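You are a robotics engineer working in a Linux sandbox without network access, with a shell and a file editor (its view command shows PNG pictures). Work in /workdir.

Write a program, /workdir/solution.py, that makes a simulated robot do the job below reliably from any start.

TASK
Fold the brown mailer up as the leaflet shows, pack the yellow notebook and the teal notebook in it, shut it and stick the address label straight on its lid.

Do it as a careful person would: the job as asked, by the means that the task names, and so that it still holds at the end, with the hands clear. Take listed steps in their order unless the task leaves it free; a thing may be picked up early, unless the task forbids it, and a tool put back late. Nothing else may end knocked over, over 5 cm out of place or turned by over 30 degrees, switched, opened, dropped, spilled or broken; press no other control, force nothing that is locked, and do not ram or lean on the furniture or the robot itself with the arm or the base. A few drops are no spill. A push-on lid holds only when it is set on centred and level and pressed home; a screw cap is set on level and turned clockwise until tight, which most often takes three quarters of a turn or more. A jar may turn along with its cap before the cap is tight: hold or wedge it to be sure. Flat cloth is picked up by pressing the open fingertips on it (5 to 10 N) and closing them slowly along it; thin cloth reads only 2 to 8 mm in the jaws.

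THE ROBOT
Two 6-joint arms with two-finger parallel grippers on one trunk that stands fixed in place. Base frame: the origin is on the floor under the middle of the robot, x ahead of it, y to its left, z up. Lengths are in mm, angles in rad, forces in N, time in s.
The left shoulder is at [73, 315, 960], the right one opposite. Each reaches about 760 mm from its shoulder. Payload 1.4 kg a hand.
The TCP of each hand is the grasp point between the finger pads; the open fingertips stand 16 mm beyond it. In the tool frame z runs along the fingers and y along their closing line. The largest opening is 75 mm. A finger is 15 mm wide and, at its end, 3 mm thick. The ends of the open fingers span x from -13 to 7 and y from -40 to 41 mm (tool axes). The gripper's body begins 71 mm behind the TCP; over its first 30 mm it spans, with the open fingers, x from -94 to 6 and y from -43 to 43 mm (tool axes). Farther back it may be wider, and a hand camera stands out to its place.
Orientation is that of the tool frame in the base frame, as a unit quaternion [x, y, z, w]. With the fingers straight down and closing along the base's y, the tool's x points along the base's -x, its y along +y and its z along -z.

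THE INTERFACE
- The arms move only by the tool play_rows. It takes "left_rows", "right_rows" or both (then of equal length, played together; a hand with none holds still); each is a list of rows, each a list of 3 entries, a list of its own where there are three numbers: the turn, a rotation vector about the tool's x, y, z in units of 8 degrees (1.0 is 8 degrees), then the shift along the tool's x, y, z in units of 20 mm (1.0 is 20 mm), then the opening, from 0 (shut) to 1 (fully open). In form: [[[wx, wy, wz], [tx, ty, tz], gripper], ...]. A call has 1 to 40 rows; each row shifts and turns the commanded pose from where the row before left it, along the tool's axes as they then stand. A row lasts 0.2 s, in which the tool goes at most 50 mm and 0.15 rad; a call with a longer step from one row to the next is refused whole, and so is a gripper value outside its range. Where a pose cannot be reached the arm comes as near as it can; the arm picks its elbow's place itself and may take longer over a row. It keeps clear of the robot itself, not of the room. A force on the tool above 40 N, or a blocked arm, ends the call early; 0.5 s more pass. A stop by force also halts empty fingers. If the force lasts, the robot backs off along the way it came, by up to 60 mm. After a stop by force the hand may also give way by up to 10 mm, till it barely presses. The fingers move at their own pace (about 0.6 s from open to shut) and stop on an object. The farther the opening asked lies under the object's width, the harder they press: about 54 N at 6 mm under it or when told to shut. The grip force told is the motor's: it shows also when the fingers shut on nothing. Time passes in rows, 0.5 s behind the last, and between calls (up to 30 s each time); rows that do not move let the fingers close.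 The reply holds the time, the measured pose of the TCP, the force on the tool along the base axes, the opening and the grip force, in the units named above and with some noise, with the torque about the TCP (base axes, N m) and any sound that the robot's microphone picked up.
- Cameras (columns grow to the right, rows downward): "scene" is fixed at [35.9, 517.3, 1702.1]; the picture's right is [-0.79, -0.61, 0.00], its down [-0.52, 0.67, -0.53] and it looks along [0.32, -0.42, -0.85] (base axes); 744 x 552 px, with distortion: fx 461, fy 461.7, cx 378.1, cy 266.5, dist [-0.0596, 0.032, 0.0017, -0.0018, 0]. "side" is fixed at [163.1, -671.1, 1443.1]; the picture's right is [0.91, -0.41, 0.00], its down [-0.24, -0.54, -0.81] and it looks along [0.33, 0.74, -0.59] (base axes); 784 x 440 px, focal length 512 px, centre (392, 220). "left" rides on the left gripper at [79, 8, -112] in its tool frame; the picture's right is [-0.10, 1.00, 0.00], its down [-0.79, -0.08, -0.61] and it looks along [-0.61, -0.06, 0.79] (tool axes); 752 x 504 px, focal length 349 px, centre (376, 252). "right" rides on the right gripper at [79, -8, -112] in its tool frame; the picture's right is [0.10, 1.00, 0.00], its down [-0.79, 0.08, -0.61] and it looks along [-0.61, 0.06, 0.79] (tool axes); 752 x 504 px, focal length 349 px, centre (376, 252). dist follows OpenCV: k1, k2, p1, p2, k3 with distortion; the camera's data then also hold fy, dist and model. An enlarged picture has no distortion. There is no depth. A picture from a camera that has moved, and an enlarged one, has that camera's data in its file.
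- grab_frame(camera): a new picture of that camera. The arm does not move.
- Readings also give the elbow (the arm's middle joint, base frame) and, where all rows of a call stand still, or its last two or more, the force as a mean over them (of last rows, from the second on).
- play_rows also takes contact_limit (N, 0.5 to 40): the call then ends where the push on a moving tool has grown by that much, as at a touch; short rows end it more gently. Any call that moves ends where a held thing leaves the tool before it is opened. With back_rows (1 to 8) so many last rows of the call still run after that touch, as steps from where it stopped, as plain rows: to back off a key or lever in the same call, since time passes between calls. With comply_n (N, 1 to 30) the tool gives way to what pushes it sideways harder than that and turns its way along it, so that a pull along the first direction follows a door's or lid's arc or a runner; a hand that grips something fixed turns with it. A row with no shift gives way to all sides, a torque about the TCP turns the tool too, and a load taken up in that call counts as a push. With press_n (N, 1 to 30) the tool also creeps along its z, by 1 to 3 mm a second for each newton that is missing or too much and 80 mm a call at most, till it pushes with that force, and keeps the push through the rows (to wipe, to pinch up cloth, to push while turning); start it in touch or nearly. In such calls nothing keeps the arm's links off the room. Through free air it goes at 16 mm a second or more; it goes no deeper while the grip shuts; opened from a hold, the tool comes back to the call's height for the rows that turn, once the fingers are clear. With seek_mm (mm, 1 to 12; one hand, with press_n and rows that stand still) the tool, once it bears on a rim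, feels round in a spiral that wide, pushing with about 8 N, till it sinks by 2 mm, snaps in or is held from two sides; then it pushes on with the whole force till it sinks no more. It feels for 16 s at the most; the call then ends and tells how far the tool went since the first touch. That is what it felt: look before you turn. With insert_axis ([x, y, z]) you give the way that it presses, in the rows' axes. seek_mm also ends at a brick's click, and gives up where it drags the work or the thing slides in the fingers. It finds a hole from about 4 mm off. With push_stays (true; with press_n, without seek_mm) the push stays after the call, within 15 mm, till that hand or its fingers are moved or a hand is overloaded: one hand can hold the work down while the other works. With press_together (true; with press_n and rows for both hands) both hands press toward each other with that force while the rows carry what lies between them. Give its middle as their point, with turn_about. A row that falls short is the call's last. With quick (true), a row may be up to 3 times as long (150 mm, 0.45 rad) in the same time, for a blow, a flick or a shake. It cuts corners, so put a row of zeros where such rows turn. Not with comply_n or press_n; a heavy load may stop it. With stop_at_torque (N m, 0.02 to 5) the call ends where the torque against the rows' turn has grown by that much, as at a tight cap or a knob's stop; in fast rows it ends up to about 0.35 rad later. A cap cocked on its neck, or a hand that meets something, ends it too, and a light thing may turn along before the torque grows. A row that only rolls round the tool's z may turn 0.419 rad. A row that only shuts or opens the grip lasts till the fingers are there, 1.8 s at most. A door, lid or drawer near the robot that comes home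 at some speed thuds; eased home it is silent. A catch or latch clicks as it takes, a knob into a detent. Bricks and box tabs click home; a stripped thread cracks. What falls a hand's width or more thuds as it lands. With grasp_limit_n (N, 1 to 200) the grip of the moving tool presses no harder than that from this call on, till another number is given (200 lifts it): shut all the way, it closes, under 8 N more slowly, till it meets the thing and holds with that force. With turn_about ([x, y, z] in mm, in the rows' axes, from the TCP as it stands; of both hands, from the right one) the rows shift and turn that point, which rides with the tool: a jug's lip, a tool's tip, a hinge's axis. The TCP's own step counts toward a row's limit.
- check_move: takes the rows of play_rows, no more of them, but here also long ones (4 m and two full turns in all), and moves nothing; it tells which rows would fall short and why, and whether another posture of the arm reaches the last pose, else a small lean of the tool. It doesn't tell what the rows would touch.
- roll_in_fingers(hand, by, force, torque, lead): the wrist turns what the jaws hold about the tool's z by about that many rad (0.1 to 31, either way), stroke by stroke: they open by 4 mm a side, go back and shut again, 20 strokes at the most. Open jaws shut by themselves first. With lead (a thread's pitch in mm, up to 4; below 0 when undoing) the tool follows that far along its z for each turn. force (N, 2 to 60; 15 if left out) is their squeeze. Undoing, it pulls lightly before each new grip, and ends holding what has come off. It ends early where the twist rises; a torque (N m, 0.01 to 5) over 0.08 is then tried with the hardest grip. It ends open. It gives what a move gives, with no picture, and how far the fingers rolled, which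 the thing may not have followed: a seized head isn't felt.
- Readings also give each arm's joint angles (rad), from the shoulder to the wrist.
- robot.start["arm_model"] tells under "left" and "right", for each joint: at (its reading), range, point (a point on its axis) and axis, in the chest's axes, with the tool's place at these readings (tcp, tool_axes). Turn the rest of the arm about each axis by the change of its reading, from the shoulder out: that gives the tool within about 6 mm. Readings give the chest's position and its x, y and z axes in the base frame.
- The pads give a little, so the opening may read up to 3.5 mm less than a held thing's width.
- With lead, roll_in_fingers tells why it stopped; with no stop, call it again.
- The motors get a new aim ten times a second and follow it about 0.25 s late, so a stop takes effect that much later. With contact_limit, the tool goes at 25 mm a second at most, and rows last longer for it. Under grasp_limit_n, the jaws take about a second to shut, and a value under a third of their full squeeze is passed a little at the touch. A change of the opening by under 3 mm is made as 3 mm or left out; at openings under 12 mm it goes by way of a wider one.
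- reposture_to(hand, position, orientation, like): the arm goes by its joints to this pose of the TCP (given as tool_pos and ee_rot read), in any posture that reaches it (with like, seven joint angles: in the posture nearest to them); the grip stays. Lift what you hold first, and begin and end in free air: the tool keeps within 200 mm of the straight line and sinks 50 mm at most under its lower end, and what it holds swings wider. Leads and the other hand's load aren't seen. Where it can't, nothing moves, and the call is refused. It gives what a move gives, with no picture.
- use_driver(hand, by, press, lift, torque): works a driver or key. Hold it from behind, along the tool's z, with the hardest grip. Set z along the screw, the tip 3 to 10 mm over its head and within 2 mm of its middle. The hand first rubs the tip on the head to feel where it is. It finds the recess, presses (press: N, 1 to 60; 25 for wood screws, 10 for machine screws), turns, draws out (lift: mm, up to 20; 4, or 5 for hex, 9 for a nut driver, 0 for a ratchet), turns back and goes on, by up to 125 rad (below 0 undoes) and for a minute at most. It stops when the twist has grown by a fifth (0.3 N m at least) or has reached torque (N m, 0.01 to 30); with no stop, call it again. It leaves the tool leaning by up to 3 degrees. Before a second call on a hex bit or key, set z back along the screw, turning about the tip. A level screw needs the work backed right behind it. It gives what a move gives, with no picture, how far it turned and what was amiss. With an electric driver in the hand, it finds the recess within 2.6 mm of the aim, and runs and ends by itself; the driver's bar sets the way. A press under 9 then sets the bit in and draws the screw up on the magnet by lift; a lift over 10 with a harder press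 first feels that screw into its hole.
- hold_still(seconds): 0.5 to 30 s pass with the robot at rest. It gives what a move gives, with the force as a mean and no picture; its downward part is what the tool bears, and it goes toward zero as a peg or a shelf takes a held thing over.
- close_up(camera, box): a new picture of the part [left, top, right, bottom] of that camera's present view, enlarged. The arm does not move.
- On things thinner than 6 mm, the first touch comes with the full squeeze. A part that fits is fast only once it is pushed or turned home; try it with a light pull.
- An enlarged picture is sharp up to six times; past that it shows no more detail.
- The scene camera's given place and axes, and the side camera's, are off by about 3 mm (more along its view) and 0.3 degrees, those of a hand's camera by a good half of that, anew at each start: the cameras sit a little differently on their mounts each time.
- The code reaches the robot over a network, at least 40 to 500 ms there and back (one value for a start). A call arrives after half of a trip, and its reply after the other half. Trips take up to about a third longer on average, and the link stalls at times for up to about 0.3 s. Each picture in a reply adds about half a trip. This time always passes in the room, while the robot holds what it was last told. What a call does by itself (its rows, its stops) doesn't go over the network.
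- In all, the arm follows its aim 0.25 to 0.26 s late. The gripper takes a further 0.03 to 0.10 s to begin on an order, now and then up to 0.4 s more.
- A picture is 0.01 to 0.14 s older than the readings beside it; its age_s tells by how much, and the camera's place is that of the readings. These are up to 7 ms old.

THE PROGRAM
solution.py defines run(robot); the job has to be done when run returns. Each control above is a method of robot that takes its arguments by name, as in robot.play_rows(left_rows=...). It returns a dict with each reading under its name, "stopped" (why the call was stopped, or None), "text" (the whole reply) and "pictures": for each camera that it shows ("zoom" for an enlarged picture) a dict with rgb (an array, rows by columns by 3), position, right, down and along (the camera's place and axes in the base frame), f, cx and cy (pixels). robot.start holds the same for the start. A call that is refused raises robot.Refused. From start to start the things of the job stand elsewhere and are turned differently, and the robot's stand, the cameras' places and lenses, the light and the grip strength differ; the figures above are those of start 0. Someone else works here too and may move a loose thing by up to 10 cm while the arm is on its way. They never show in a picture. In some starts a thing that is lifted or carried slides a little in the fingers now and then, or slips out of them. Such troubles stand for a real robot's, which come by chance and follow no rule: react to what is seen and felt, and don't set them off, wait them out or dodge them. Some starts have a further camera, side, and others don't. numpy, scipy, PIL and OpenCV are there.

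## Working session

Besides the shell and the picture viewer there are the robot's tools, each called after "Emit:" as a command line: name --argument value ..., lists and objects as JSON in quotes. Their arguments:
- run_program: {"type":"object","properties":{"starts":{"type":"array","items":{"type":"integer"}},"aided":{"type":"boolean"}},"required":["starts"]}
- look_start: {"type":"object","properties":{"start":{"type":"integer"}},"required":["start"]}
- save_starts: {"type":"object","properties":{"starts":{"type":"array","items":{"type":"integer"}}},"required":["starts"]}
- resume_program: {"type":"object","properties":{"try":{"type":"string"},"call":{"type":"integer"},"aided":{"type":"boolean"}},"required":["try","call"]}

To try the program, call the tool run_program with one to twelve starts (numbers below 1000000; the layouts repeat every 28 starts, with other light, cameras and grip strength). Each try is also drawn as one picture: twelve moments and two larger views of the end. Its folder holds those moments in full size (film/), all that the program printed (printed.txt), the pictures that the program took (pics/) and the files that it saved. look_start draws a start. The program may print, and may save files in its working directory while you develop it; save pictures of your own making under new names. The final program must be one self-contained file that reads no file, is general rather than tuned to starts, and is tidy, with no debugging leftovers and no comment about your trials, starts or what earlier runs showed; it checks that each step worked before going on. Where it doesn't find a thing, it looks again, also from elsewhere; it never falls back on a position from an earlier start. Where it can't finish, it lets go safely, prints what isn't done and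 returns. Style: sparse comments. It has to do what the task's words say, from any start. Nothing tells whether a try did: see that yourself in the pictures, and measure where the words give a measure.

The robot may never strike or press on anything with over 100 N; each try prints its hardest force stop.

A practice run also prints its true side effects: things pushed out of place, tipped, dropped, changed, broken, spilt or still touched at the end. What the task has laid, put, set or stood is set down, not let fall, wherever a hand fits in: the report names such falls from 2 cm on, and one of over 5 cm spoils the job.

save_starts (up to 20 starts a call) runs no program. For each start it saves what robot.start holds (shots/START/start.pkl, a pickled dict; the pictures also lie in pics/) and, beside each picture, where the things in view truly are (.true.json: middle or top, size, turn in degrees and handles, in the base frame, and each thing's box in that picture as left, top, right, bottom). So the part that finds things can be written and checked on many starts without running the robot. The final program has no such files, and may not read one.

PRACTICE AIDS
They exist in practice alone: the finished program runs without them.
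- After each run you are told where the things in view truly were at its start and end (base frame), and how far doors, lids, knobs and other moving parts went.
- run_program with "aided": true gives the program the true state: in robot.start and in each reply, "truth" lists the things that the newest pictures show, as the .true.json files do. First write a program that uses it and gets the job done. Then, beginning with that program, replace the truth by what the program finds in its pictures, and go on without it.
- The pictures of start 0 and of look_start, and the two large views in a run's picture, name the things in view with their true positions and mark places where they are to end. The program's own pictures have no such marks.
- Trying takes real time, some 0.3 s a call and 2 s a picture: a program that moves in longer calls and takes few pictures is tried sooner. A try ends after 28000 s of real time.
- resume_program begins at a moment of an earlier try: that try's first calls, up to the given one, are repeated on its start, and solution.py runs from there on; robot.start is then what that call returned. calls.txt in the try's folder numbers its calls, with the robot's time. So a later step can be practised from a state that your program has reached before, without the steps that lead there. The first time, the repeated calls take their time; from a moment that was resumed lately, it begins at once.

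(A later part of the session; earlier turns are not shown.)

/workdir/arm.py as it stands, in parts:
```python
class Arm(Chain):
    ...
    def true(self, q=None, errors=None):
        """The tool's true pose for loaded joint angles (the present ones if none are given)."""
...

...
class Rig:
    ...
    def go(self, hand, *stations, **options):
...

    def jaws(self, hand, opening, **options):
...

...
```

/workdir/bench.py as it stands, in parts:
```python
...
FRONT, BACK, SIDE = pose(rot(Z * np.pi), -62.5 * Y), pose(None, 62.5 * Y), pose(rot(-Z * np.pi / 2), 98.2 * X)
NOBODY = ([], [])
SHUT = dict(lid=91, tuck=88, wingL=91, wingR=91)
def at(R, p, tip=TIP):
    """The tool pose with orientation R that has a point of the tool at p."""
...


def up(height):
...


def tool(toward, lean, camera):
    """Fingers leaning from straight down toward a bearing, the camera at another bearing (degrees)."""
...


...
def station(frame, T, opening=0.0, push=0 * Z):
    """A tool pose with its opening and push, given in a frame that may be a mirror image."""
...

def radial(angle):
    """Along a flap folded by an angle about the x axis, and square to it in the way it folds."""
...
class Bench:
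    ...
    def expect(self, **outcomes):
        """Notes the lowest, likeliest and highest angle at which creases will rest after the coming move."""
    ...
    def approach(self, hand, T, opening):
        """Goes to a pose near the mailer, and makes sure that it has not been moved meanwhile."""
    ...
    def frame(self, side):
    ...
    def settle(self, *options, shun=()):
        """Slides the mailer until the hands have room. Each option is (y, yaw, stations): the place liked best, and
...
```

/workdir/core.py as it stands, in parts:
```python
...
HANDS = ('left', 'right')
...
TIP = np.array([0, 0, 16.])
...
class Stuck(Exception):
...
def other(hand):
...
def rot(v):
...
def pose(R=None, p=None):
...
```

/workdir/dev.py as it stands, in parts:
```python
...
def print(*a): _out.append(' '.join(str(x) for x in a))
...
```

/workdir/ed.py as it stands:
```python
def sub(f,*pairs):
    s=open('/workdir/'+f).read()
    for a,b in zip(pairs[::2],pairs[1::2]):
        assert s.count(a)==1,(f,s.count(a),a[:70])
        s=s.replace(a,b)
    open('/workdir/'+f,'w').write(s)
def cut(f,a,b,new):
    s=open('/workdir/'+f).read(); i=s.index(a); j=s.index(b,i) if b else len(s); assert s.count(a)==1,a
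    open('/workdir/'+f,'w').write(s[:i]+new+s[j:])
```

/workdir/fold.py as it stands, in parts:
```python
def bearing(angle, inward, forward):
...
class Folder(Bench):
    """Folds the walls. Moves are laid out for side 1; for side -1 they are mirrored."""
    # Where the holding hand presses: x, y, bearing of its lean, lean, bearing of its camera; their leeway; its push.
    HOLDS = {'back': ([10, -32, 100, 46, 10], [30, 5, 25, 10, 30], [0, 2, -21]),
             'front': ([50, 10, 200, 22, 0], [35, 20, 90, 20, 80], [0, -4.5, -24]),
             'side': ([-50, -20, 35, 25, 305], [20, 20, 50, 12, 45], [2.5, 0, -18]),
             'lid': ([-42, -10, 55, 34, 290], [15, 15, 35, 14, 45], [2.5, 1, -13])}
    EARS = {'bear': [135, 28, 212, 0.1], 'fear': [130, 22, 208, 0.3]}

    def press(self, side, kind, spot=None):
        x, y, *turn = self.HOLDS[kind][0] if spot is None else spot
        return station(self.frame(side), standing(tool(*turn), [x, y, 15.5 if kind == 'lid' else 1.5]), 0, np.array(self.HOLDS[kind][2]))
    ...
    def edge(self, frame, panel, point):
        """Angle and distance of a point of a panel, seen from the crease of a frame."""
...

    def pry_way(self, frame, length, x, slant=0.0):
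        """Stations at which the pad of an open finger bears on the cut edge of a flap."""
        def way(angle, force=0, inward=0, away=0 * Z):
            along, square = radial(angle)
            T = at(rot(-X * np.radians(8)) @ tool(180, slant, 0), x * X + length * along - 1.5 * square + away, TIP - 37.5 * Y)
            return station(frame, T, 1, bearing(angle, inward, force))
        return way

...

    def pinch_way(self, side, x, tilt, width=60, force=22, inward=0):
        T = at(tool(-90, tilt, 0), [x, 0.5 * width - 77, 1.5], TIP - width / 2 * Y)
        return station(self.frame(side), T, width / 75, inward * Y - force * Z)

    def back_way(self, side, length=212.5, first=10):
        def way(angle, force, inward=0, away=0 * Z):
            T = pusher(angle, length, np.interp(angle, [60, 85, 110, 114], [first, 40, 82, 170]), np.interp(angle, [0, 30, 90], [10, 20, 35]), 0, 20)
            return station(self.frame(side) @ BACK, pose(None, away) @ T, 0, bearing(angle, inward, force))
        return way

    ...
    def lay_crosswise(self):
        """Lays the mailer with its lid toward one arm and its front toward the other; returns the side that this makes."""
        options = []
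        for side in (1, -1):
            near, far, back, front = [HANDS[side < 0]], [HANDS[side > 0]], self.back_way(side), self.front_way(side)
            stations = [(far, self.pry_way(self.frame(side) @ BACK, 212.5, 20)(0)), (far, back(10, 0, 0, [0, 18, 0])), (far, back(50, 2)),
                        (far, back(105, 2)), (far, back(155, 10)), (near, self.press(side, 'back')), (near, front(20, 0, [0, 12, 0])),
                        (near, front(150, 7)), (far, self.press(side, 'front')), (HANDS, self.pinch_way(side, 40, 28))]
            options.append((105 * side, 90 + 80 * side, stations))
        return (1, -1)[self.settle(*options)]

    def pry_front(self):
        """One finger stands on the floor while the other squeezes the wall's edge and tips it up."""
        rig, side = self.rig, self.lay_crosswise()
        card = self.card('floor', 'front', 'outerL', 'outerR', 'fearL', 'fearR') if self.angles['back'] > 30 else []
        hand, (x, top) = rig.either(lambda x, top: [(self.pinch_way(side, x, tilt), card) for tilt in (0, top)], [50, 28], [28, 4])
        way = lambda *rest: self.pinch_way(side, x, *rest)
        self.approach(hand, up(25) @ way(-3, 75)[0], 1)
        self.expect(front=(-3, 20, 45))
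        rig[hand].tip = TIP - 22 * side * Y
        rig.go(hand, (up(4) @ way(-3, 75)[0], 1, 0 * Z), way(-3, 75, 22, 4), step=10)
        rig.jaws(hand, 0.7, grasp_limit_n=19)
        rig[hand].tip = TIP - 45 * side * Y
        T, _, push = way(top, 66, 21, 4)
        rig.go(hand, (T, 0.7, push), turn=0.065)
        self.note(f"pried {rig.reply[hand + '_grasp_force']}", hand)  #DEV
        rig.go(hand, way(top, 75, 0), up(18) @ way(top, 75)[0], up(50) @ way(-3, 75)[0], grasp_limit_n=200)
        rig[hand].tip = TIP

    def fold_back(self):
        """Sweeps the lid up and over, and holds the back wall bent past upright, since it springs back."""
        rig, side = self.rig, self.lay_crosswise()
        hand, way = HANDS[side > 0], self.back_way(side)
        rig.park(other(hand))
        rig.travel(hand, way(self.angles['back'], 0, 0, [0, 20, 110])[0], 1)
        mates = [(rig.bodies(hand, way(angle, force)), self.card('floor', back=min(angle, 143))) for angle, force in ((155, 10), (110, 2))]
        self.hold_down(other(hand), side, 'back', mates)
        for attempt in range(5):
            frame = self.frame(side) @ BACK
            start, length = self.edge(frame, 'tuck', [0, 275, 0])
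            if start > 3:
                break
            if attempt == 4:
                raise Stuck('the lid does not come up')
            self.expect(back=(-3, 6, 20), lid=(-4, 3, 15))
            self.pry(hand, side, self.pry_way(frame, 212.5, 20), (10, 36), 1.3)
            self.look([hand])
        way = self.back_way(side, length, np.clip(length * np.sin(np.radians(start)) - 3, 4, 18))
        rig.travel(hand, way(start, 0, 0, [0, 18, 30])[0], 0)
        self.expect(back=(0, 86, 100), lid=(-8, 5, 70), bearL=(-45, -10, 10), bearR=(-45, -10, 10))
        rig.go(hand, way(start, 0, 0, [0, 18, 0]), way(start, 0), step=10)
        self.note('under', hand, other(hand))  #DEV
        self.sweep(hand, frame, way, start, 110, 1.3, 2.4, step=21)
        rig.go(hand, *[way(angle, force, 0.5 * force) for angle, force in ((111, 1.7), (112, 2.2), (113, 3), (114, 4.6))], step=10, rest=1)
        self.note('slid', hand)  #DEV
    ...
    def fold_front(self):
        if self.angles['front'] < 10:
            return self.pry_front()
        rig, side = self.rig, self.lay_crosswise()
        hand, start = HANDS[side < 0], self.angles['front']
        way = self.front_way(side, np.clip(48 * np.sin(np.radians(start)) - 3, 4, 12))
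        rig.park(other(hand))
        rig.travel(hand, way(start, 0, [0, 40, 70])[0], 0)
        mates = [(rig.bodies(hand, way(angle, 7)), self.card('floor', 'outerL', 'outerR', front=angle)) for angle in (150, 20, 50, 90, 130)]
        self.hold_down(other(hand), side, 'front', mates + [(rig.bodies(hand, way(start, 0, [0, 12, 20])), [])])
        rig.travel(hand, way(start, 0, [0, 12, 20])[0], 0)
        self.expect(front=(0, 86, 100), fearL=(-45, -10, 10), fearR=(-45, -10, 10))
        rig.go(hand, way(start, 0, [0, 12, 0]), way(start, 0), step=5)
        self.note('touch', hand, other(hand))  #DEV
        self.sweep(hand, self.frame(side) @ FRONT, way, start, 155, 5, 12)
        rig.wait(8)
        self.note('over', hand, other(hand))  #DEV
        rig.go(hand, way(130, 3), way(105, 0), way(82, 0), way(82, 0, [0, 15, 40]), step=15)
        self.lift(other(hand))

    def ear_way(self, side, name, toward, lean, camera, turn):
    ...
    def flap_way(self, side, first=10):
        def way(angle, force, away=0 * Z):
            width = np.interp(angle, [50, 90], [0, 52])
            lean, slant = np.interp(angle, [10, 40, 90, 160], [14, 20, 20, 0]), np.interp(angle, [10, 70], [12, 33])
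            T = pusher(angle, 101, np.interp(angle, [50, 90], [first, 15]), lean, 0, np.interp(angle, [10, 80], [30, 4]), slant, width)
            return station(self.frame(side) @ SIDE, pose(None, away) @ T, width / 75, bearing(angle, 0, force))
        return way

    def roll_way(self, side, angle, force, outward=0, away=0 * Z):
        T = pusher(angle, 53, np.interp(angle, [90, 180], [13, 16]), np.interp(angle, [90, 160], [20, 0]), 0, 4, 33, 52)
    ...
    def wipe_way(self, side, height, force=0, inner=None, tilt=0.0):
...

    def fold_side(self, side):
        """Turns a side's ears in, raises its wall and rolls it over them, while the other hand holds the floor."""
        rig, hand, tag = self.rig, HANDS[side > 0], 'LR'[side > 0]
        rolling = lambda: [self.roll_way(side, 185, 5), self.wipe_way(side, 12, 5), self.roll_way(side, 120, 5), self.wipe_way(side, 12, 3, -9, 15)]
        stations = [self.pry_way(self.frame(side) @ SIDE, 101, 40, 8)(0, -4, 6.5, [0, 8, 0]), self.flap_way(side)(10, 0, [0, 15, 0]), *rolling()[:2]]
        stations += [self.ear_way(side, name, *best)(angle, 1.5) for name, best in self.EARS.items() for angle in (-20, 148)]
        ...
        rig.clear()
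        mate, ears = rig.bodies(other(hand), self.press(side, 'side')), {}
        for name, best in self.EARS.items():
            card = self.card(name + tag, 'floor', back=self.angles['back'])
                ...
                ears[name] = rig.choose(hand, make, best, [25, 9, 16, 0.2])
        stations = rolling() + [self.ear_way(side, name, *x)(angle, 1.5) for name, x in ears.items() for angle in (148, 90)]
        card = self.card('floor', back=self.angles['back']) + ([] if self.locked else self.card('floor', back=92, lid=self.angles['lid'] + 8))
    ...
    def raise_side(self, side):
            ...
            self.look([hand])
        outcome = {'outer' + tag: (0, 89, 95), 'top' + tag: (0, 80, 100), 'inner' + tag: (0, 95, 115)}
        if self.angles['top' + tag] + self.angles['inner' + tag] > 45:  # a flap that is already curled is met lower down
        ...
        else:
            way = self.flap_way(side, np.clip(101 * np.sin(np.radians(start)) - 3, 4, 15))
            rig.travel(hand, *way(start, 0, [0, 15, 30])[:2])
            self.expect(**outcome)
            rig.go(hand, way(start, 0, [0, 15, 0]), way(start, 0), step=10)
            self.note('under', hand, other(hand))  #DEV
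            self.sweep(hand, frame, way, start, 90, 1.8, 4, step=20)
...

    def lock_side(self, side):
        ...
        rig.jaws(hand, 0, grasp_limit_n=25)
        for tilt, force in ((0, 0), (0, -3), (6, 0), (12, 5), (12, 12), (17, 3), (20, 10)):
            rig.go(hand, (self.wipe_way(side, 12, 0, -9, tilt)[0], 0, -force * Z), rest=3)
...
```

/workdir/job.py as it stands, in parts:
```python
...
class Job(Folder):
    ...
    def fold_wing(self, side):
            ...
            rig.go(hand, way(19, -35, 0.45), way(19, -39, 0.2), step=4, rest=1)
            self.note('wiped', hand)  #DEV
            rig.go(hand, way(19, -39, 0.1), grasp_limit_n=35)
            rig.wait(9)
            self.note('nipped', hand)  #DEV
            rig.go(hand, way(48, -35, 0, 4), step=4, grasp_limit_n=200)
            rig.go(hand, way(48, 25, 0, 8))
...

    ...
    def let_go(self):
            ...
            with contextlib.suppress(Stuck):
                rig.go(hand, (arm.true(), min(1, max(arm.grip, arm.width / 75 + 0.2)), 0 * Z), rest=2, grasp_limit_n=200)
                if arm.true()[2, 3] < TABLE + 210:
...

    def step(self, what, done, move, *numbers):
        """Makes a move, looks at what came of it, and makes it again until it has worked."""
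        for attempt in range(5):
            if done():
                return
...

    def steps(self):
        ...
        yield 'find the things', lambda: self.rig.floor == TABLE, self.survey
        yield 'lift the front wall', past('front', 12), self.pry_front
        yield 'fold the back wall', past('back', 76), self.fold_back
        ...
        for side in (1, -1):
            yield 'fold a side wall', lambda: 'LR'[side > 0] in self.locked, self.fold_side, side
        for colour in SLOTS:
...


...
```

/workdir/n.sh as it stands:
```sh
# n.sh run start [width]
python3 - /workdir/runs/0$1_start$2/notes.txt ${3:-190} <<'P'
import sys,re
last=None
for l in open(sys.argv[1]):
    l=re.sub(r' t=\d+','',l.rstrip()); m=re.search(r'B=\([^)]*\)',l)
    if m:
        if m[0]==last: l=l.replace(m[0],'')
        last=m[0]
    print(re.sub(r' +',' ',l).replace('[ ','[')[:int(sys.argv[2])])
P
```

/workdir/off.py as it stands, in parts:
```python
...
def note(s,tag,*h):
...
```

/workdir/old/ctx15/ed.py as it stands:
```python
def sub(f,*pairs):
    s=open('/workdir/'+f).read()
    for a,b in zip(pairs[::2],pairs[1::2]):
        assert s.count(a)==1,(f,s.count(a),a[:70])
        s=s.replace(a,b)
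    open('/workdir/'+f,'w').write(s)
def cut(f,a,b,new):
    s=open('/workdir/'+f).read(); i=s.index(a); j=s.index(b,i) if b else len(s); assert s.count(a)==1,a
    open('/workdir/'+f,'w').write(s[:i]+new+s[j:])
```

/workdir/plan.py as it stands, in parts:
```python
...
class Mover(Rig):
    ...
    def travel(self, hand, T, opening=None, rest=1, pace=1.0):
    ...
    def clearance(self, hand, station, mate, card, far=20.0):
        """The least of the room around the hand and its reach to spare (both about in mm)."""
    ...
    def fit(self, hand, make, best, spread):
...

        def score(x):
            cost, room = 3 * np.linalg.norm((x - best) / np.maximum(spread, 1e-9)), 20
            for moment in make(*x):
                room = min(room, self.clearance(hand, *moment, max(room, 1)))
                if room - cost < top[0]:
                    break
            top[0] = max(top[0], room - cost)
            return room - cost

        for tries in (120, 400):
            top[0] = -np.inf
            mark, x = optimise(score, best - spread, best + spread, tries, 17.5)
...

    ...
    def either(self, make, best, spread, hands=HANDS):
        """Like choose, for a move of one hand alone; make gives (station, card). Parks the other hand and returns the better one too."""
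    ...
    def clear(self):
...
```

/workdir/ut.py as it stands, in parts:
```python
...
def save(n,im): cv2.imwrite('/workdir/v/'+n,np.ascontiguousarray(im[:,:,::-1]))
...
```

```bash
cd /workdir; cat model.py; python - <<'E'
from PIL import Image
import glob
fs=sorted(glob.glob('runs/070_start20/pics/*.png'))
print([f.split('/')[-1] for f in fs[-14:]])
ims=[Image.open(f).convert('RGB').resize((500,335)) for f in fs[-6:-2]]
W=Image.new('RGB',(1000,670))
for i,m in enumerate(ims): W.paste(m,(500*(i%2),335*(i//2)))
W.save('v.png')
E
```

```text
def _mirror(pts):
    return [(-x, y) for x, y in pts[::-1]]


def _panels():
    """name: (parent, a point of the crease, its axis, outline), in the flat blank's frame; z = 0 is mid card."""
    arc = [(82.5 - 22 + 22 * np.cos(a), 253 + 22 * np.sin(a)) for a in np.linspace(0, np.pi / 2, 5)]
    notch = [(11 * np.cos(a), -110.5 + 11 * np.sin(a)) for a in np.linspace(np.pi, 0, 7)]
    P = {'floor': (None, None, None, [(-98.2, -62.5), (98.2, -62.5), (98.2, 62.5), (-98.2, 62.5)]),
         'front': ('floor', (0, -62.5), -X, [(-95, -110.5)] + notch + [(95, -110.5), (95, -62.5), (-95, -62.5)]),
         'back': ('floor', (0, 62.5), X, [(-95, 62.5), (95, 62.5), (95, 110.5), (-95, 110.5)]),
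         'lid': ('back', (0, 110.5), X, [(-87.3, 110.5), (87.3, 110.5), (87.3, 232), (-87.3, 232)]),
         'tuck': ('lid', (0, 232), X, [(-82.5, 232), (82.5, 232)] + arc + _mirror(arc))}
    ear = [(95, 65.7), (149.5, 65.7), (153.5, 69.7), (153.5, 93), (128.5, 106.5), (95, 109)]
    side = {'fear': ('front', 95, [(x, -y) for x, y in ear[::-1]]),
            'bear': ('back', 95, ear),
            'outer': ('floor', 98.2, [(98.2, -64), (146.2, -64), (146.2, 64), (98.2, 64)]),
            'top': ('outer', 146.2, [(146.2, -60), (153, -60), (153, 60), (146.2, 60)]),
            'inner': ('top', 153, [(153, -59.7), (199.2, -57), (199.2, 57), (153, 59.7)]),
            'wing': ('lid', 87.3, [(87.3, 113), (94, 114.5), (101, 119.5), (110, 131), (119, 146.5), (126.4, 165),
                                   (126.4, 212), (87.3, 225.5)])}
    for s, tag in ((1, 'R'), (-1, 'L')):
        for name, (parent, x, pts) in side.items():
            P[name + tag] = (parent + tag if parent in side else parent, (s * x, 0), -s * Y, pts if s > 0 else _mirror(pts))
    return {k: (a, b and np.array([*b, 0.]), c, np.array([(x, y, 0.) for x, y in d])) for k, (a, b, c, d) in P.items()}


PANELS = _panels()


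def panel_poses(B, angles):
    out = {}
    for name, (parent, point, axis, _) in PANELS.items():
        out[name] = B if parent is None else out[parent] @ hinge(point, axis, np.radians(angles.get(name, 0)))
    return out
['111_zoom.png', '120_right.png', '121_zoom.png', '131_left.png', '132_zoom.png', '136_right.png', '153_left.png', '154_zoom.png', '179_right.png', '180_zoom.png', '182_right.png', '185_right.png', '187_right.png', '190_right.png']
```

View /workdir/v.png

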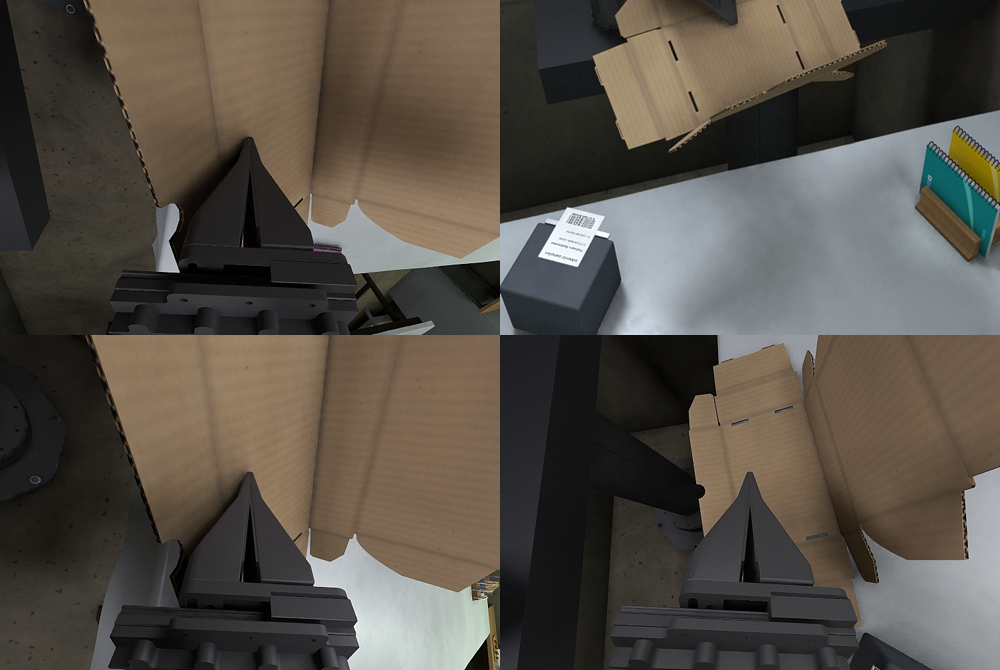

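```bash
cd /workdir; mkdir -p old/ctx16; cp *.py old/ctx16/
sed -n 60,111p off.py; cat dryall.sh dsum.sh; bash n.sh 70 12 200 | sed -n 75,111p | cut -c1-170
```

```text
_way=Mover.way_to
def way_to(rig,hand,T,opening,margin=14.,n=0):
    t=time.time(); w=_way(rig,hand,T,opening,margin,n)
    if w is None:
        a=rig[hand]; out=[]
        for q in (a.q,a.joints_for(T)):
            p=rig.body(hand,q,opening); m=p[:17]+p[20:]
            v={n:gap(m,x) for n,x in rig.things.items()}; v.update(mate=gap(m,rig.body(other(hand))),own=gap(p[:13],p[17:20]),floor=lowest(m)-rig.floor,depth=rig.depth-corners(m)[:,0].max())
            out.append((np.round(q,2).tolist(),{k:round(x) for k,x in v.items() if x<20}))
        print('    no way',hand,margin,round(time.time()-t),*out); BAD['way']=({hand:rig.body(hand,a.joints_for(T),opening),other(hand):rig.body(other(hand))},sum(rig.things.values(),[]))
    return w
Mover.way_to=way_to
RIMS={}
def places(n):
    t=ut.truth(n); a,b=(np.array(t[c+' notebook']['centre'][:2]) for c in ('teal','yellow')); l=t['address label']
    return true_state(t)[0],flat_pose(*(a+b)/2,np.arctan2(*(b-a)[::-1])-np.pi/2),flat_pose(*l['centre'][:2],np.radians(l['yaw']))
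class Dry(Dev):
    note=note; told=told_label=found=glanced=lambda *a:''
    def begin(s,what,attempt): s.note('end'); print(f"== {what} {attempt} #{s.rig.robot.n} t={s.rig.reply['t']:.0f} cpu={time.process_time()-s.cpu:.0f}")
    def survey(s):
        rig=s.rig; s.B,s.holder,s.feeder=places(s.layout); s.update(); s.stock(); rig.things['feeder']=[(p,s.feeder) for p in FEEDER]; s.widen(rig.things['mailer']); rig.clear(); s.widen(rig.things['holder'])
        views=[s.eyes.shoot(c) for c in s.eyes.offsets]
        s.depth=max(s.depth,corners(rig.things['mailer'])[:,0].max()+10); rig.floor=TABLE; rig.rim=RIMS.get(s.layout) or table_edge(views)
        rig.depth=max(s.depth+25,s.holder[0,3]+125,s.feeder[0,3]+60); print('rim',rig.rim,'wall',round(rig.wall))
    def find(s,what,marks,T,views,*sight):
        hand=HANDS[int(T[1,3]<0)]; s.rig.park(other(hand)); v=s.eyes.regard(hand,T,marks,(),*sight); share=v.share(apply(T,np.vstack([P for *_,P in marks])))
        if share<.9: print('    share',what,share)
        return T
    def track(s,views,shift,ranges):
        t=s.tracker(views,s.B,shift,ranges); t.spread=np.diag(t.foresee(views[0])[1]); t.count=t.foresee(views[0])[0]; return 1,t
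    def looked(s,q,fit,views,sure):
        if fit.count<60: print('    few edges',fit.count)
        views.append(views[0]); fit.spread=np.eye(len(fit.spread))*.01
    def approach(s,*a): s.wary=False; Job.approach(s,*a)
    def check_grip(s,h): pass
    def let_go(s): raise SystemError
def dry(n,last=99):
    start=ut.start(n); PL.clear(); CM.clear(); FILM.clear(); job=Dry(Fake(start)); job.layout=n; job.cpu=time.process_time(); JOB[:]=[job]
    try:
        for k,step in enumerate(job.steps()):
            if k<=last: job.step(*step)
        job.begin('END',0)
    except (Stuck,SystemError) as e: print('STUCK',e,' '.join(re.findall(r'line \d+, in (\w+)',traceback.format_exc())[2:-3]))
    return job
if __name__=='__main__':
    Mover.fit=fit; Eyes.shoot=lambda e,c,*a:e.preview(c); polish=lambda v,m,T,*a:(1,T); likeness=lambda *a:1
    if os.environ.get('Q'): print=lambda *a:None if str(a[0]) in('fit','packed','resync') else builtins.print(*a,flush=True)
    for n in eval('['+sys.argv[1]+']'):
        print('########',n); job=dry(n,int(sys.argv[2]) if len(sys.argv)>2 else 99)
    V=eval(os.environ.get('V','[(-60,25),(0,0),(-90,89)]'))
    if 'F' in os.environ: sheet([shot(*f,v) for f in eval('FILM['+os.environ['F']+']') for v in V],max(3,len(V)) if len(V)>1 else 4)
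    elif BAD: sheet([shot(n,*b,job.B,v) for n,b in list(BAD.items())[:3] for v in V])
cd /workdir
(TB=1 Q=1 python off.py "$1" $3 > /tmp/d0.txt 2>&1 &
TB=1 Q=1 python off.py "$2" $3 > /tmp/d1.txt 2>&1 ; wait)
cat /tmp/d0.txt /tmp/d1.txt | grep -v '^== .* 0 #' | grep -v -- '-> None' | sed -E "s/'(left|right) table': -1\.[0-9],? ?//; s/'(left|right) slack': -?[0-9]\.[0-9],? ?//g" | grep -v '!! {}' | cut -c1-${1:-230}
== fold a side wall 0 #180 real=403 cpu=42
settle [414. -103.2 19.5] 15925 -> [400 0 270] 15 2
fit left [42.7 -14.6 -0.6 20.2] 20.0
fit right [-55. 5.5 -9.4 22. ] -35.8
glance 90/98
gripped #185 B=(412.8,-102.9,19.7) front=105 back=80 |l e=[0.3 -0.4 0.2] F=[-0.3 1.8 1.7] w=3
look q=0.93 n=693 lesc err: #191 B=(398.1,3.9,-89.8) front=86 back=77 lid=-1
settle [397.7 3.2 -89.9] 2 -> None -11 3
fit right [139.2 28.9 204.5 0. ] 20.0
fit right [130. 22. 208. 0.3] 20.0
fit left [-59.1 -12.6 34. 29.1 326.9] 20.0
ear #198 B=(398.5,3.1,-89.8) back=78 bearR=146 |r e=[-1.2 3.7 1.4] F=[0.3 -0.4 0.4] w=0
ear #202 B=(398.5,3.0,-89.8) front=82 fearR=149 bearR=85 |r e=[0.8 -4.2 -0.9] F=[-0.7 -0.3 -0.4] w=0
look q=0.92 n=465 risc err: #206 B=(398.6,3.0,-89.7) fearR=87
fit right [55.5 13.2 223.1] 20.0
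straight #208 B=(402.2,3.0,-87.9) front=92 |r e=[-3.5 11.9 2.1] F=[-0.3 2. -0.3] w=0
fit right [107.1 21.2 201.4] 20.0
straight #211 B=(402.1,3.0,-88.0) front=86 back=92 lid=10 |r e=[1.6 -0.3 -2.1] F=[0. -1. 0.4] w=0
look q=0.93 n=515 risc err: x-0.9 #215 back=87 lid=2
pried #219 B=(402.2,3.0,-87.9) front=83 fearR=111 topR=1 innerR=1 |r e=[-32.4 5. 7.8] F=[-0.4 -0.2 1.5] w=75
pried #223 fearR=87 outerR=26 topR=14 innerR=13 |r e=[-2.7 -2.7 -0.3] F=[-3.5 0.2 0.1] w=75
look q=0.92 n=464 risc err: #228 outerR=10 topR=1 innerR=1
under #230 |r e=[6.3 -1.6 -2.5] F=[-0.7 -0.2 1.9] w=0 |l e=[-3.9 -4.5 -4.4] F=[2.9 0.5 -19.5] w=0
sweep 30 lag 4 rho 98/91 R 1.8 #231 outerR=21 topR=7 innerR=6
sweep 47 lag 2 rho 91/88 R 2.5 #232 B=(402.6,3.0,-87.9) outerR=31 topR=18 innerR=14
sweep 65 lag -5 rho 86/88 R 2.7 #233 B=(402.5,3.0,-87.9) outerR=63 topR=13 innerR=6
sweep 90 lag -4 rho 80/81 R 1.9 #234 fearR=89 outerR=87 bearR=89
rolled #236 front=84 fearR=90 outerR=90 topR=80 innerR=19 |r e=[-1.4 -4.4 -2.2] F=[-0.7 1.2 -4.2] w=52
wiped #237 B=(402.6,3.0,-87.9) front=86 outerR=90 topR=98 innerR=52 |r e=[-0.4 1.1 3.8] F=[-0.3 0.9 -3.5] w=29
tilt 0 0 #239 topR=78 innerR=88 |r e=[-4. 0.6 3.6] F=[0.3 1. -2.4] w=17
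tilt 0 -3 #240 B=(402.8,3.0,-87.8) topR=69 innerR=111 |r e=[-0.4 2. 5.3] F=[-1. 2.4 -2.3] w=9
tilt 6 0 #241 B=(402.9,3.0,-87.8) outerR=90 topR=73 innerR=107 |r e=[-2.1 1.9 4.7] F=[0.9 0.1 0.6] w=10
 [242] heard: click .. heard: click, click
tilt 12 5 #242 B=(403.2,3.2,-87.5) topR=80 innerR=100 |r e=[-3.4 0.8 2.9] F=[1. -0.2 -3. ] w=12
ridge #247 B=(403.2,3.1,-87.5) front=88 outerR=90 innerR=99 |r e=[2. -8.1 -4.2] F=[0. 1.1 -15.7] w=0
look q=0.90 n=510 lesc err: y+1.7 #254 B=(403.0,2.8,-87.6)
== fold a side wall 0 #255 real=698 cpu=66
```

```bash
cd /workdir; python - <<'E'
from ed import *
cut('fold.py',"    def pinch_way(self","    def back_way(",'''    def pinch_way(self, frame, length, camera, x, slant):
        """Stations with one open finger standing behind a crease and the other at the cut edge of its flap."""
        def way(tilt, width=66, force=22, inward=0):
            R = rot(X * np.radians(tilt)) @ tool(180, slant, camera)
            T = at(R, [x, length - 33.5 - width / 2, 1.5], TIP - width / 2 * Y * np.sign(R[1, 1]))
            return station(frame, T, width / 75, -inward * Y - force * Z)
        return way

    def pinch(self, frame, length, camera, best, spread, card, **outcomes):
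        """Squeezes a flat flap's edge against the standing finger and tips it up; best is the x, slant and tilt liked best."""
        rig, make = self.rig, lambda x, slant, top: [(self.pinch_way(frame, length, camera, x, slant)(tilt), card) for tilt in (top, 0)]
        hand, (x, slant, top) = rig.either(make, best, spread)
        way, squeeze = self.pinch_way(frame, length, camera, x, slant), (length + 4.5) / 75
        start = way(-3, 75)[0]
        standing_side = -Y * np.sign(start[:3, 1] @ frame[:3, 1])
        self.approach(hand, up(25) @ start, 1)
        self.expect(**outcomes)
        rig[hand].tip = TIP + 22 * standing_side
        rig.go(hand, (up(4) @ start, 1, 0 * Z), way(-3, 75, 22, 4), step=10)
        rig.jaws(hand, squeeze, grasp_limit_n=19)
        rig[hand].tip = TIP + 45 * standing_side
        T, _, push = way(top, 66, 21, 4)
        rig.go(hand, (T, squeeze, push), turn=0.065)
        self.note(f"pinched {rig.reply[hand + '_grasp_force']}", hand)  #DEV
        rig.go(hand, way(top, 75, 0), up(18) @ way(top, 75)[0], up(50) @ start, grasp_limit_n=200)
        rig[hand].tip = TIP

''')
sub('fold.py',"(HANDS, self.pinch_way(side, 40, 28))]","(HANDS, self.pinch_way(self.frame(side) @ FRONT, 48, 180, -40, 0)(28))]")
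cut('fold.py',"    def pry_front(self)","    def fold_back(",'''    def lift_front(self):
        side = self.lay_crosswise()
        card = self.card('floor', 'front', 'outerL', 'outerR', 'fearL', 'fearR') if self.angles['back'] > 30 else []
        self.pinch(self.frame(side) @ FRONT, 48, 180, [-50, 0, 28], [28, 0, 4], card, front=(-3, 20, 45))

''')
sub('fold.py',"return self.pry_front()","return self.lift_front()")
sub('job.py',"self.pry_front","self.lift_front")
cut('fold.py',"    def fold_side(self, side)","        mate, ears =",'''    def roll_stations(self, side):
        return [self.roll_way(side, 185, 5), self.wipe_way(side, 12, 5), self.roll_way(side, 120, 5), self.wipe_way(side, 12, 3, -9, 15)]

    def lay_for_side(self, side):
        hand = HANDS[side > 0]
        stations = [self.flap_way(side)(10, 0, [0, 15, 0]), *self.roll_stations(side)[:2]]
        stations += [self.ear_way(side, name, *best)(angle, 1.5) for name, best in self.EARS.items() for angle in (-20, 148)]
        stations = [([hand], s) for s in stations] + [([other(hand)], self.press(side, 'side'))]
        if not self.side_lifted(side):
            stations += [(HANDS, self.pinch_way(self.frame(side) @ TOP, 53, 0, 35, 10)(tilt)) for tilt in (0, 38)]
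        self.settle((15 * side, -90, stations))

    def side_slope(self, side):
        return self.edge(self.frame(side) @ SIDE, 'inner' + 'LR'[side > 0], [199.2 * side, 0, 0])[0]

    def side_lifted(self, side):
        return self.side_slope(side) > 4.5

    def lift_side(self, side):
        tag = 'LR'[side > 0]
        self.lay_for_side(side)
        card = self.card('floor', *[name + tag for name in ('outer', 'top', 'inner')], back=self.angles['back'])
        self.pinch(self.frame(side) @ TOP, 53, 0, [35, 10, 41], [15, 12, 7], card, **{name + tag: (-3, 8, 22) for name in ('top', 'inner')})

    def fold_side(self, side):
        """Turns a side's ears in, raises its wall and rolls it over them, while the other hand holds the floor."""
        if not self.side_lifted(side):
            return self.lift_side(side)
        rig, hand, tag = self.rig, HANDS[side > 0], 'LR'[side > 0]
        self.lay_for_side(side)
        rig.clear()
''')
sub('fold.py',"stations = rolling() + [","stations = self.roll_stations(side) + [")
cut('fold.py',"        for attempt in range(5):\n            frame = self.frame(side) @ SIDE","        outcome = {'outer'","        frame, start = self.frame(side) @ SIDE, self.side_slope(side)\n")
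sub('fold.py',"width / 75, bearing(angle, 0, force))\n        return way\n\n    def roll_way","width / 75, bearing(angle, 0 if np.any(away) else np.interp(angle, [20, 45], [3, 0]), force))\n        return way\n\n    def roll_way")
sub('bench.py',"NOBODY = ","TOP = SIDE @ pose(None, 48 * Y)\nNOBODY = ")
sub('job.py',"            yield 'fold a side wall'","            yield 'lift a side flap', lambda: self.side_lifted(side), self.lift_side, side\n            yield 'fold a side wall'")
sub('fold.py',"[30, 5, 25, 10, 30], [0, 2, -21])","[30, 5, 25, 10, 30], [0, 2.5, -16])")
# the friction pry now serves the lid alone
cut('fold.py',"    def pry_way(self","    def pinch_way(",'''    def pry_way(self, side):
        """Stations at which the pad of an open finger bears on the cut edge of the tuck flap."""
        def way(angle, force=0, inward=0, away=0 * Z):
            along, square = radial(angle)
            T = at(rot(-X * np.radians(8)) @ tool(180, 0, 0), 20 * X + 212.5 * along - 1.5 * square + away, TIP - 37.5 * Y)
            return station(self.frame(side) @ BACK, T, 1, bearing(angle, inward, force))
        return way

    def pry(self, hand, side):
        """Lifts the flat lid by friction: a little, so that the pad can get below its edge, then far enough to leave a set."""
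        rig, way = self.rig, self.pry_way(side)
        rig.travel(hand, way(0, 0, 0, [0, 8, 25])[0], 1)
        self.expect(back=(-3, 6, 20), lid=(-4, 3, 15))
        rig[hand].tip = TIP - 37.5 * side * Y
        for top in (10, 36):
            rig.go(hand, way(0, 0, 0, [0, 8, 4]), way(0, -5, 0, [0, 8, 0]), step=7, rest=1)
            rig.go(hand, way(0, -4, 3, [0, 8, 0]), *[way(0, -4, 7.5)] * 2, way(0, -4, 6.5), way(0, 0, 6.5), step=5, rest=1)
            arc = np.linspace(0, top, int(top / 6) + 1)[1:]
            rig.go(hand, *[way(angle, 1.3 * min(1, angle / 15), np.interp(angle, [16, 28], [6.5, 3.5])) for angle in arc], step=10, rest=8)
            self.note('pried', hand)  #DEV
            rig.go(hand, way(0.4 * top, 0, 2), way(0.4 * top), way(0.4 * top, 0, 0, [0, 12, 0]), step=14)
        rig.go(hand, way(0.4 * top, 0, 0, [0, 12, 30]), step=14)
        rig[hand].tip = TIP

''')
sub('fold.py',"self.pry_way(self.frame(side) @ BACK, 212.5, 20)(0)","self.pry_way(side)(0)")
sub('fold.py',"            self.expect(back=(-3, 6, 20), lid=(-4, 3, 15))\n            self.pry(hand, side, self.pry_way(frame, 212.5, 20), (10, 36), 1.3)\n","            self.pry(hand, side)\n")
E
grep -n "pry" *.py | grep -v solution | grep -v '^old'; time bash dryall.sh "13,26,10" "27,21,18" 7; bash dsum.sh 200 | grep -E '####|!!|STUCK|Trace|Error|Trying|why'
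```

```text
fold.py:83:    def pry_way(self, side):
fold.py:91:    def pry(self, hand, side):
fold.py:93:        rig, way = self.rig, self.pry_way(side)
fold.py:151:            stations = [(far, self.pry_way(side)(0)), (far, back(10, 0, 0, [0, 18, 0])), (far, back(50, 2)),
fold.py:177:            self.pry(hand, side)
######## 13
    why left [-78.   0.  28.] [{'reach': -37, 'twist': -21}, {'reach': -153}]
    why left [ 8.5 -7.8 -2.2 15. ] [{}, {'reach': -112, 'card lid': -7, 'card tuck': -24}, {'reach': -106, 'card lid': -10, 'card tuck': -26}, {'reach': -83}, {'reach': -68}, {'reach': -42}, {}, {'car
    why left [35. 10. 41.] [{'twist': -36}, {'reach': -105, 'card front': -8, 'card fearR': -4}]
    pinched 3 !! {'right table': -3.1}
    why right [47.1  2.4 34. ] [{'twist': -7, 'card tuck': -6}, {}]
    pinched 0.0 !! {'left table': -3.5}
######## 26
    why left [-50.   0.  28.] [{'twist': -21}, {'reach': -92}]
    under !! {'cmd stand': -0.1, 'left stand': -2.5}
    why left [46.1 21.9 34. ] [{'cmdstand': 9, 'twist': -41, 'card front': -7, 'card fearR': -4}, {'reach': -10, 'card fearR': 3}]
    pinched 3 !! {'right table': -3.5}
    why right [49.9  0.1 34. ] [{'twist': -22}, {'reach': 0}]
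    pinched 0.1 !! {'left table': -3.6}
    ear !! {'cmd stand': 1.7}
######## 10
    end !! {'right slack': -15.4}
    why left [ 55.  -14.4   9.1  17.1] [{'j6': 0}, {'j4': 0}, {'card fearL': 6}, {'card fearL': 6}, {'card fearL': 6}, {'card fearL': 6}, {'card fearL': 6, 'card wingL': -5}, {'j6': 0, 'card fearL': 6
    why right [-55.   25.   15.   13.7] [{'card tuck': 3}, {'reach': 0}, {}, {}, {}, {}, {}, {'card lid': 8, 'card tuck': -7}]
    why left [35. 10. 41.] [{'twist': -31}, {'reach': -97, 'card front': -11, 'card fearR': -1}]
    pinched 3 !! {'right table': -3.1}
    why right [35. 10. 41.] [{'twist': -36}, {'reach': -105, 'card front': -7, 'card fearL': -5}]
    pinched 0.0 !! {'left table': -3.5}
######## 27
    why left [-50.   0.  28.] [{'twist': -23}, {'reach': -103}]
    why left [ 30.1 -25.   -5.3  14.3] [{}, {'reach': 1}, {}, {}, {}, {}, {}, {'card tuck': -5}]
    why right [-55.    6.   -9.7  22. ] [{'j6': -3, 'card tuck': -27}, {'j4': 0, 'reach': -2}, {}, {}, {}, {'card wingR': -21}, {'card lid': -15, 'card tuck': -6, 'card wingR': -33}, {'j6': -3, 'card 
    why left [48.1 14.1 34. ] [{'twist': -26, 'card front': -3, 'card fearR': -4}, {'reach': 0}]
    pinched 3 !! {'right table': -3.0}
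    why left [29.3 16.4 36.8] [{'card tuck': 9}, {'cmdstand': 9}]
    why right [35. 10. 41.] [{'twist': -25, 'card tuck': -7}, {'reach': -71, 'card front': -9, 'card fearL': -10}]
    pinched 0.1 !! {'left table': -2.9}
######## 21
    why left [55.   1.2 21.6 21.1] [{'j6': -8, 'card tuck': -35}, {}, {}, {}, {'j4': 3, 'reach': -7}, {'j4': -1, 'reach': 6, 'card lid': 8, 'card tuck': 9, 'card wingL': -12}, {'j4': 6, 'card lid': -3
    why left [37.6 17.  40.7] [{'cmdstand': -7, 'twist': -44, 'card front': -1, 'card fearR': 9}, {'reach': -112, 'stand': -13, 'cmdstand': -28, 'card front': -7, 'card fearR': -6}]
    why right [43.5 10.  38. ] [{'card front': 6, 'card lid': 5, 'card tuck': 5}, {'cmdstand': 5}]
Trying again to lift a side flap: there is no room for a hand.
STUCK  pinch either
######## 18
    why left [55.  -8.8 15.  21.4] [{'j6': -3, 'card tuck': -15}, {'j4': -1, 'reach': 6}, {}, {}, {}, {'card wingL': -5}, {'card lid': -4, 'card tuck': 6, 'card wingL': -33}, {'j6': -3, 'card lid': -2
    why right [-14.8  11.1   0.7  14.7] [{'j4': -8, 'reach': -32, 'card tuck': 7}, {'reach': -112, 'card lid': 0, 'card tuck': -16}, {'reach': -105, 'card lid': -2, 'card tuck': -19}, {'reach': -69}, 
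    why left [43.9 -2.  34. ] [{'twist': -6, 'card tuck': -6}, {}]
    pinched 3 !! {'right table': -3.1}
    why right [35. 10. 41.] [{'twist': -34, 'card tuck': 7}, {'reach': -92, 'card front': -8, 'card fearL': -3}]
    pinched 0.1 !! {'left table': -3.5}
real	5m14.421s
user	9m33.824s
sys	0m0.380s
```

```bash
cd /workdir; python - <<'E'
from ed import *
sub('fold.py',"def pinch(self, frame, length, camera, best, spread, card, **outcomes):","def pinch(self, hands, frame, length, camera, force, best, spread, card, **outcomes):",
"rig.either(make, best, spread)\n        way, squeeze = self.pinch_way(frame, length, camera, x, slant), (length + 4.5) / 75","rig.either(make, best, spread, hands)\n        way, squeeze = self.pinch_way(frame, length, camera, x, slant), (length + 3) / 75",
"rig.jaws(hand, squeeze, grasp_limit_n=19)","rig.jaws(hand, squeeze, grasp_limit_n=force)",
"self.pinch(self.frame(side) @ FRONT, 48, 180, [-50","self.pinch(HANDS, self.frame(side) @ FRONT, 48, 180, 19, [-50",
"self.pinch(self.frame(side) @ TOP, 53, 0, [35, 10, 41], [15, 12, 7], card, **{name + tag: (-3, 8, 22) for name in ('top', 'inner')})",
"outcomes = {name + tag: (-3, 7, 22) for name in ('top', 'inner')}\n        self.pinch([HANDS[side > 0]], self.frame(side) @ TOP, 53, 0, 15, [35, 10, 37], [15, 12, 9], card, **outcomes)",
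"stations += [(HANDS, self.pinch_way(self.frame(side) @ TOP, 53, 0, 35, 10)(tilt)) for tilt in (0, 38)]","stations += [([hand], self.pinch_way(self.frame(side) @ TOP, 53, 0, 35, 10)(tilt)) for tilt in (0, 34)]",
"return self.side_slope(side) > 4.5","return self.side_slope(side) > 3",
"""            rig.go(hand, way(start, 0, [0, 15, 0]), way(start, 0), step=10)
""","""            low, entering = way(start, 0, [0, 12, 0])[0], way(start, 0)
            rig.go(hand, (low, 0, 0 * Z), (low, 0, -2 * Z), (entering[0], 0, 1.4 * entering[2] - 1.5 * Z), step=10, rest=1)
""",
"np.clip(101 * np.sin(np.radians(start)) - 3, 4, 15)","np.clip(101 * np.sin(np.radians(start)) - 1, 6, 15)")
E
time bash dryall.sh "21,26" "27,18" 7; bash dsum.sh 200 | grep -E '####|!!|STUCK|Trace|Error|Trying|why (left|right) \[ ?[2-5][0-9]\.[0-9]? +-?[0-9.]+ +[234][0-9]\.'
```

```text
######## 21
    why right [35.7 12.1 36.8] [{'card lid': 4, 'card tuck': 4}, {'cmdstand': 4}]
Trying again to lift a side flap: there is no room for a hand.
STUCK  pinch either
######## 26
    under !! {'cmd stand': -0.1, 'left stand': -2.5}
    pinched 3 !! {'right table': -3.5}
    pinched 0.1 !! {'left table': -3.6}
######## 27
    pinched 3 !! {'right table': -3.0}
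    pinched 0.1 !! {'left table': -2.9}
######## 18
    why left [55.  -9.  36.8 21.3] [{'j6': -3, 'card tuck': -14}, {'j4': -2, 'reach': 5}, {}, {}, {}, {'card wingL': -3}, {'card lid': -3, 'card tuck': 8, 'card wingL': -32}, {'j6': -3, 'card lid': -2
    pinched 3 !! {'right table': -3.5}
    pinched 0.1 !! {'left table': -3.5}
real	3m40.632s
user	6m30.006s
sys	0m2.849s
```

```bash
cd /workdir; python - <<'E'
from ed import *
cut('plan.py',"        def score(x):\n            cost, room","        for tries in (120",'''        def score(x):
            cost, room = 3 * np.linalg.norm((x - best) / np.maximum(spread, 1e-9)), 20
            for moment in make(*x):
                room = min(room, self.clearance(hand, *moment, max(room, 1)))
                mark = min(room, 3 * room - 16) - cost
                if mark < top[0]:
                    break
            top[0] = max(top[0], mark)
            return mark

''')
sub('fold.py',"for name in ('outer', 'top', 'inner')], back=self.angles['back'])","for name in ('outer', 'top', 'inner')])")
E
time bash dryall.sh "21" "10" ; bash dsum.sh 200 | grep -E '####|!!|STUCK|Trace|Error|Trying|why (left|right) \[ ?[2-5][0-9]\.[0-9]? +-?[0-9.]+ +[234][0-9]\.'
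```

```text
######## 21
    why left [55.  -3.8 41.7 15. ] [{'j6': -10, 'card tuck': 5}, {'j4': 7, 'reach': 5}, {}, {'reach': 5}, {'j4': 1, 'reach': -9}, {}, {'card lid': 1, 'card tuck': 3, 'card wingL': 0}, {'j6': -10, 'car
    pinched 3 !! {'right table': -2.0}
    ridge !! {'cmd stand': -2.3}
    pinched 0.0 !! {'left table': -2.1}
######## 10
    end !! {'right slack': -15.4}
    why left [ 55.  -14.4  23.1  15.2] [{'j6': 3}, {'j4': 3}, {'card fearL': 6}, {'card fearL': 6}, {'card fearL': 6}, {'card fearL': 6}, {'card fearL': 6, 'card wingL': 5}, {'j6': 3, 'card fearL': 6,
    pinched 3 !! {'right table': -2.4}
    pinched 0.0 !! {'left table': -2.5}
    why right [ 56.9 -11.1  33.2] [{'stand': 8, 'feeder': 8}, {'stand': 8}, {}, {}, {}, {}]
real	2m52.926s
user	5m11.719s
sys	0m0.249s
```

```bash
cd /workdir; python - <<'E'
from ed import *
sub('fold.py',"""        self.note('wiped', hand)  #DEV
        rig.jaws(hand, 0, grasp_limit_n=25)""","""        self.note('wiped', hand)  #DEV
        if (rig[hand].true() - rig[hand].goal)[2, 3] > 20:
            rig.go(hand, self.wipe_way(side, 60))
            raise Stuck('the inner wall does not go down')
        rig.jaws(hand, 0, grasp_limit_n=25)""","(17, 3), (20, 10)):","(17, 3), (20, 10), (26, 14)):")
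sub('job.py',"arm.width / 75 + 0.2)), 0 * Z)","arm.width / 75 + 0.3)), 0 * Z)")
E
python mk.py st.py; cat st.py
```

```text
Dev.HELP=False
```

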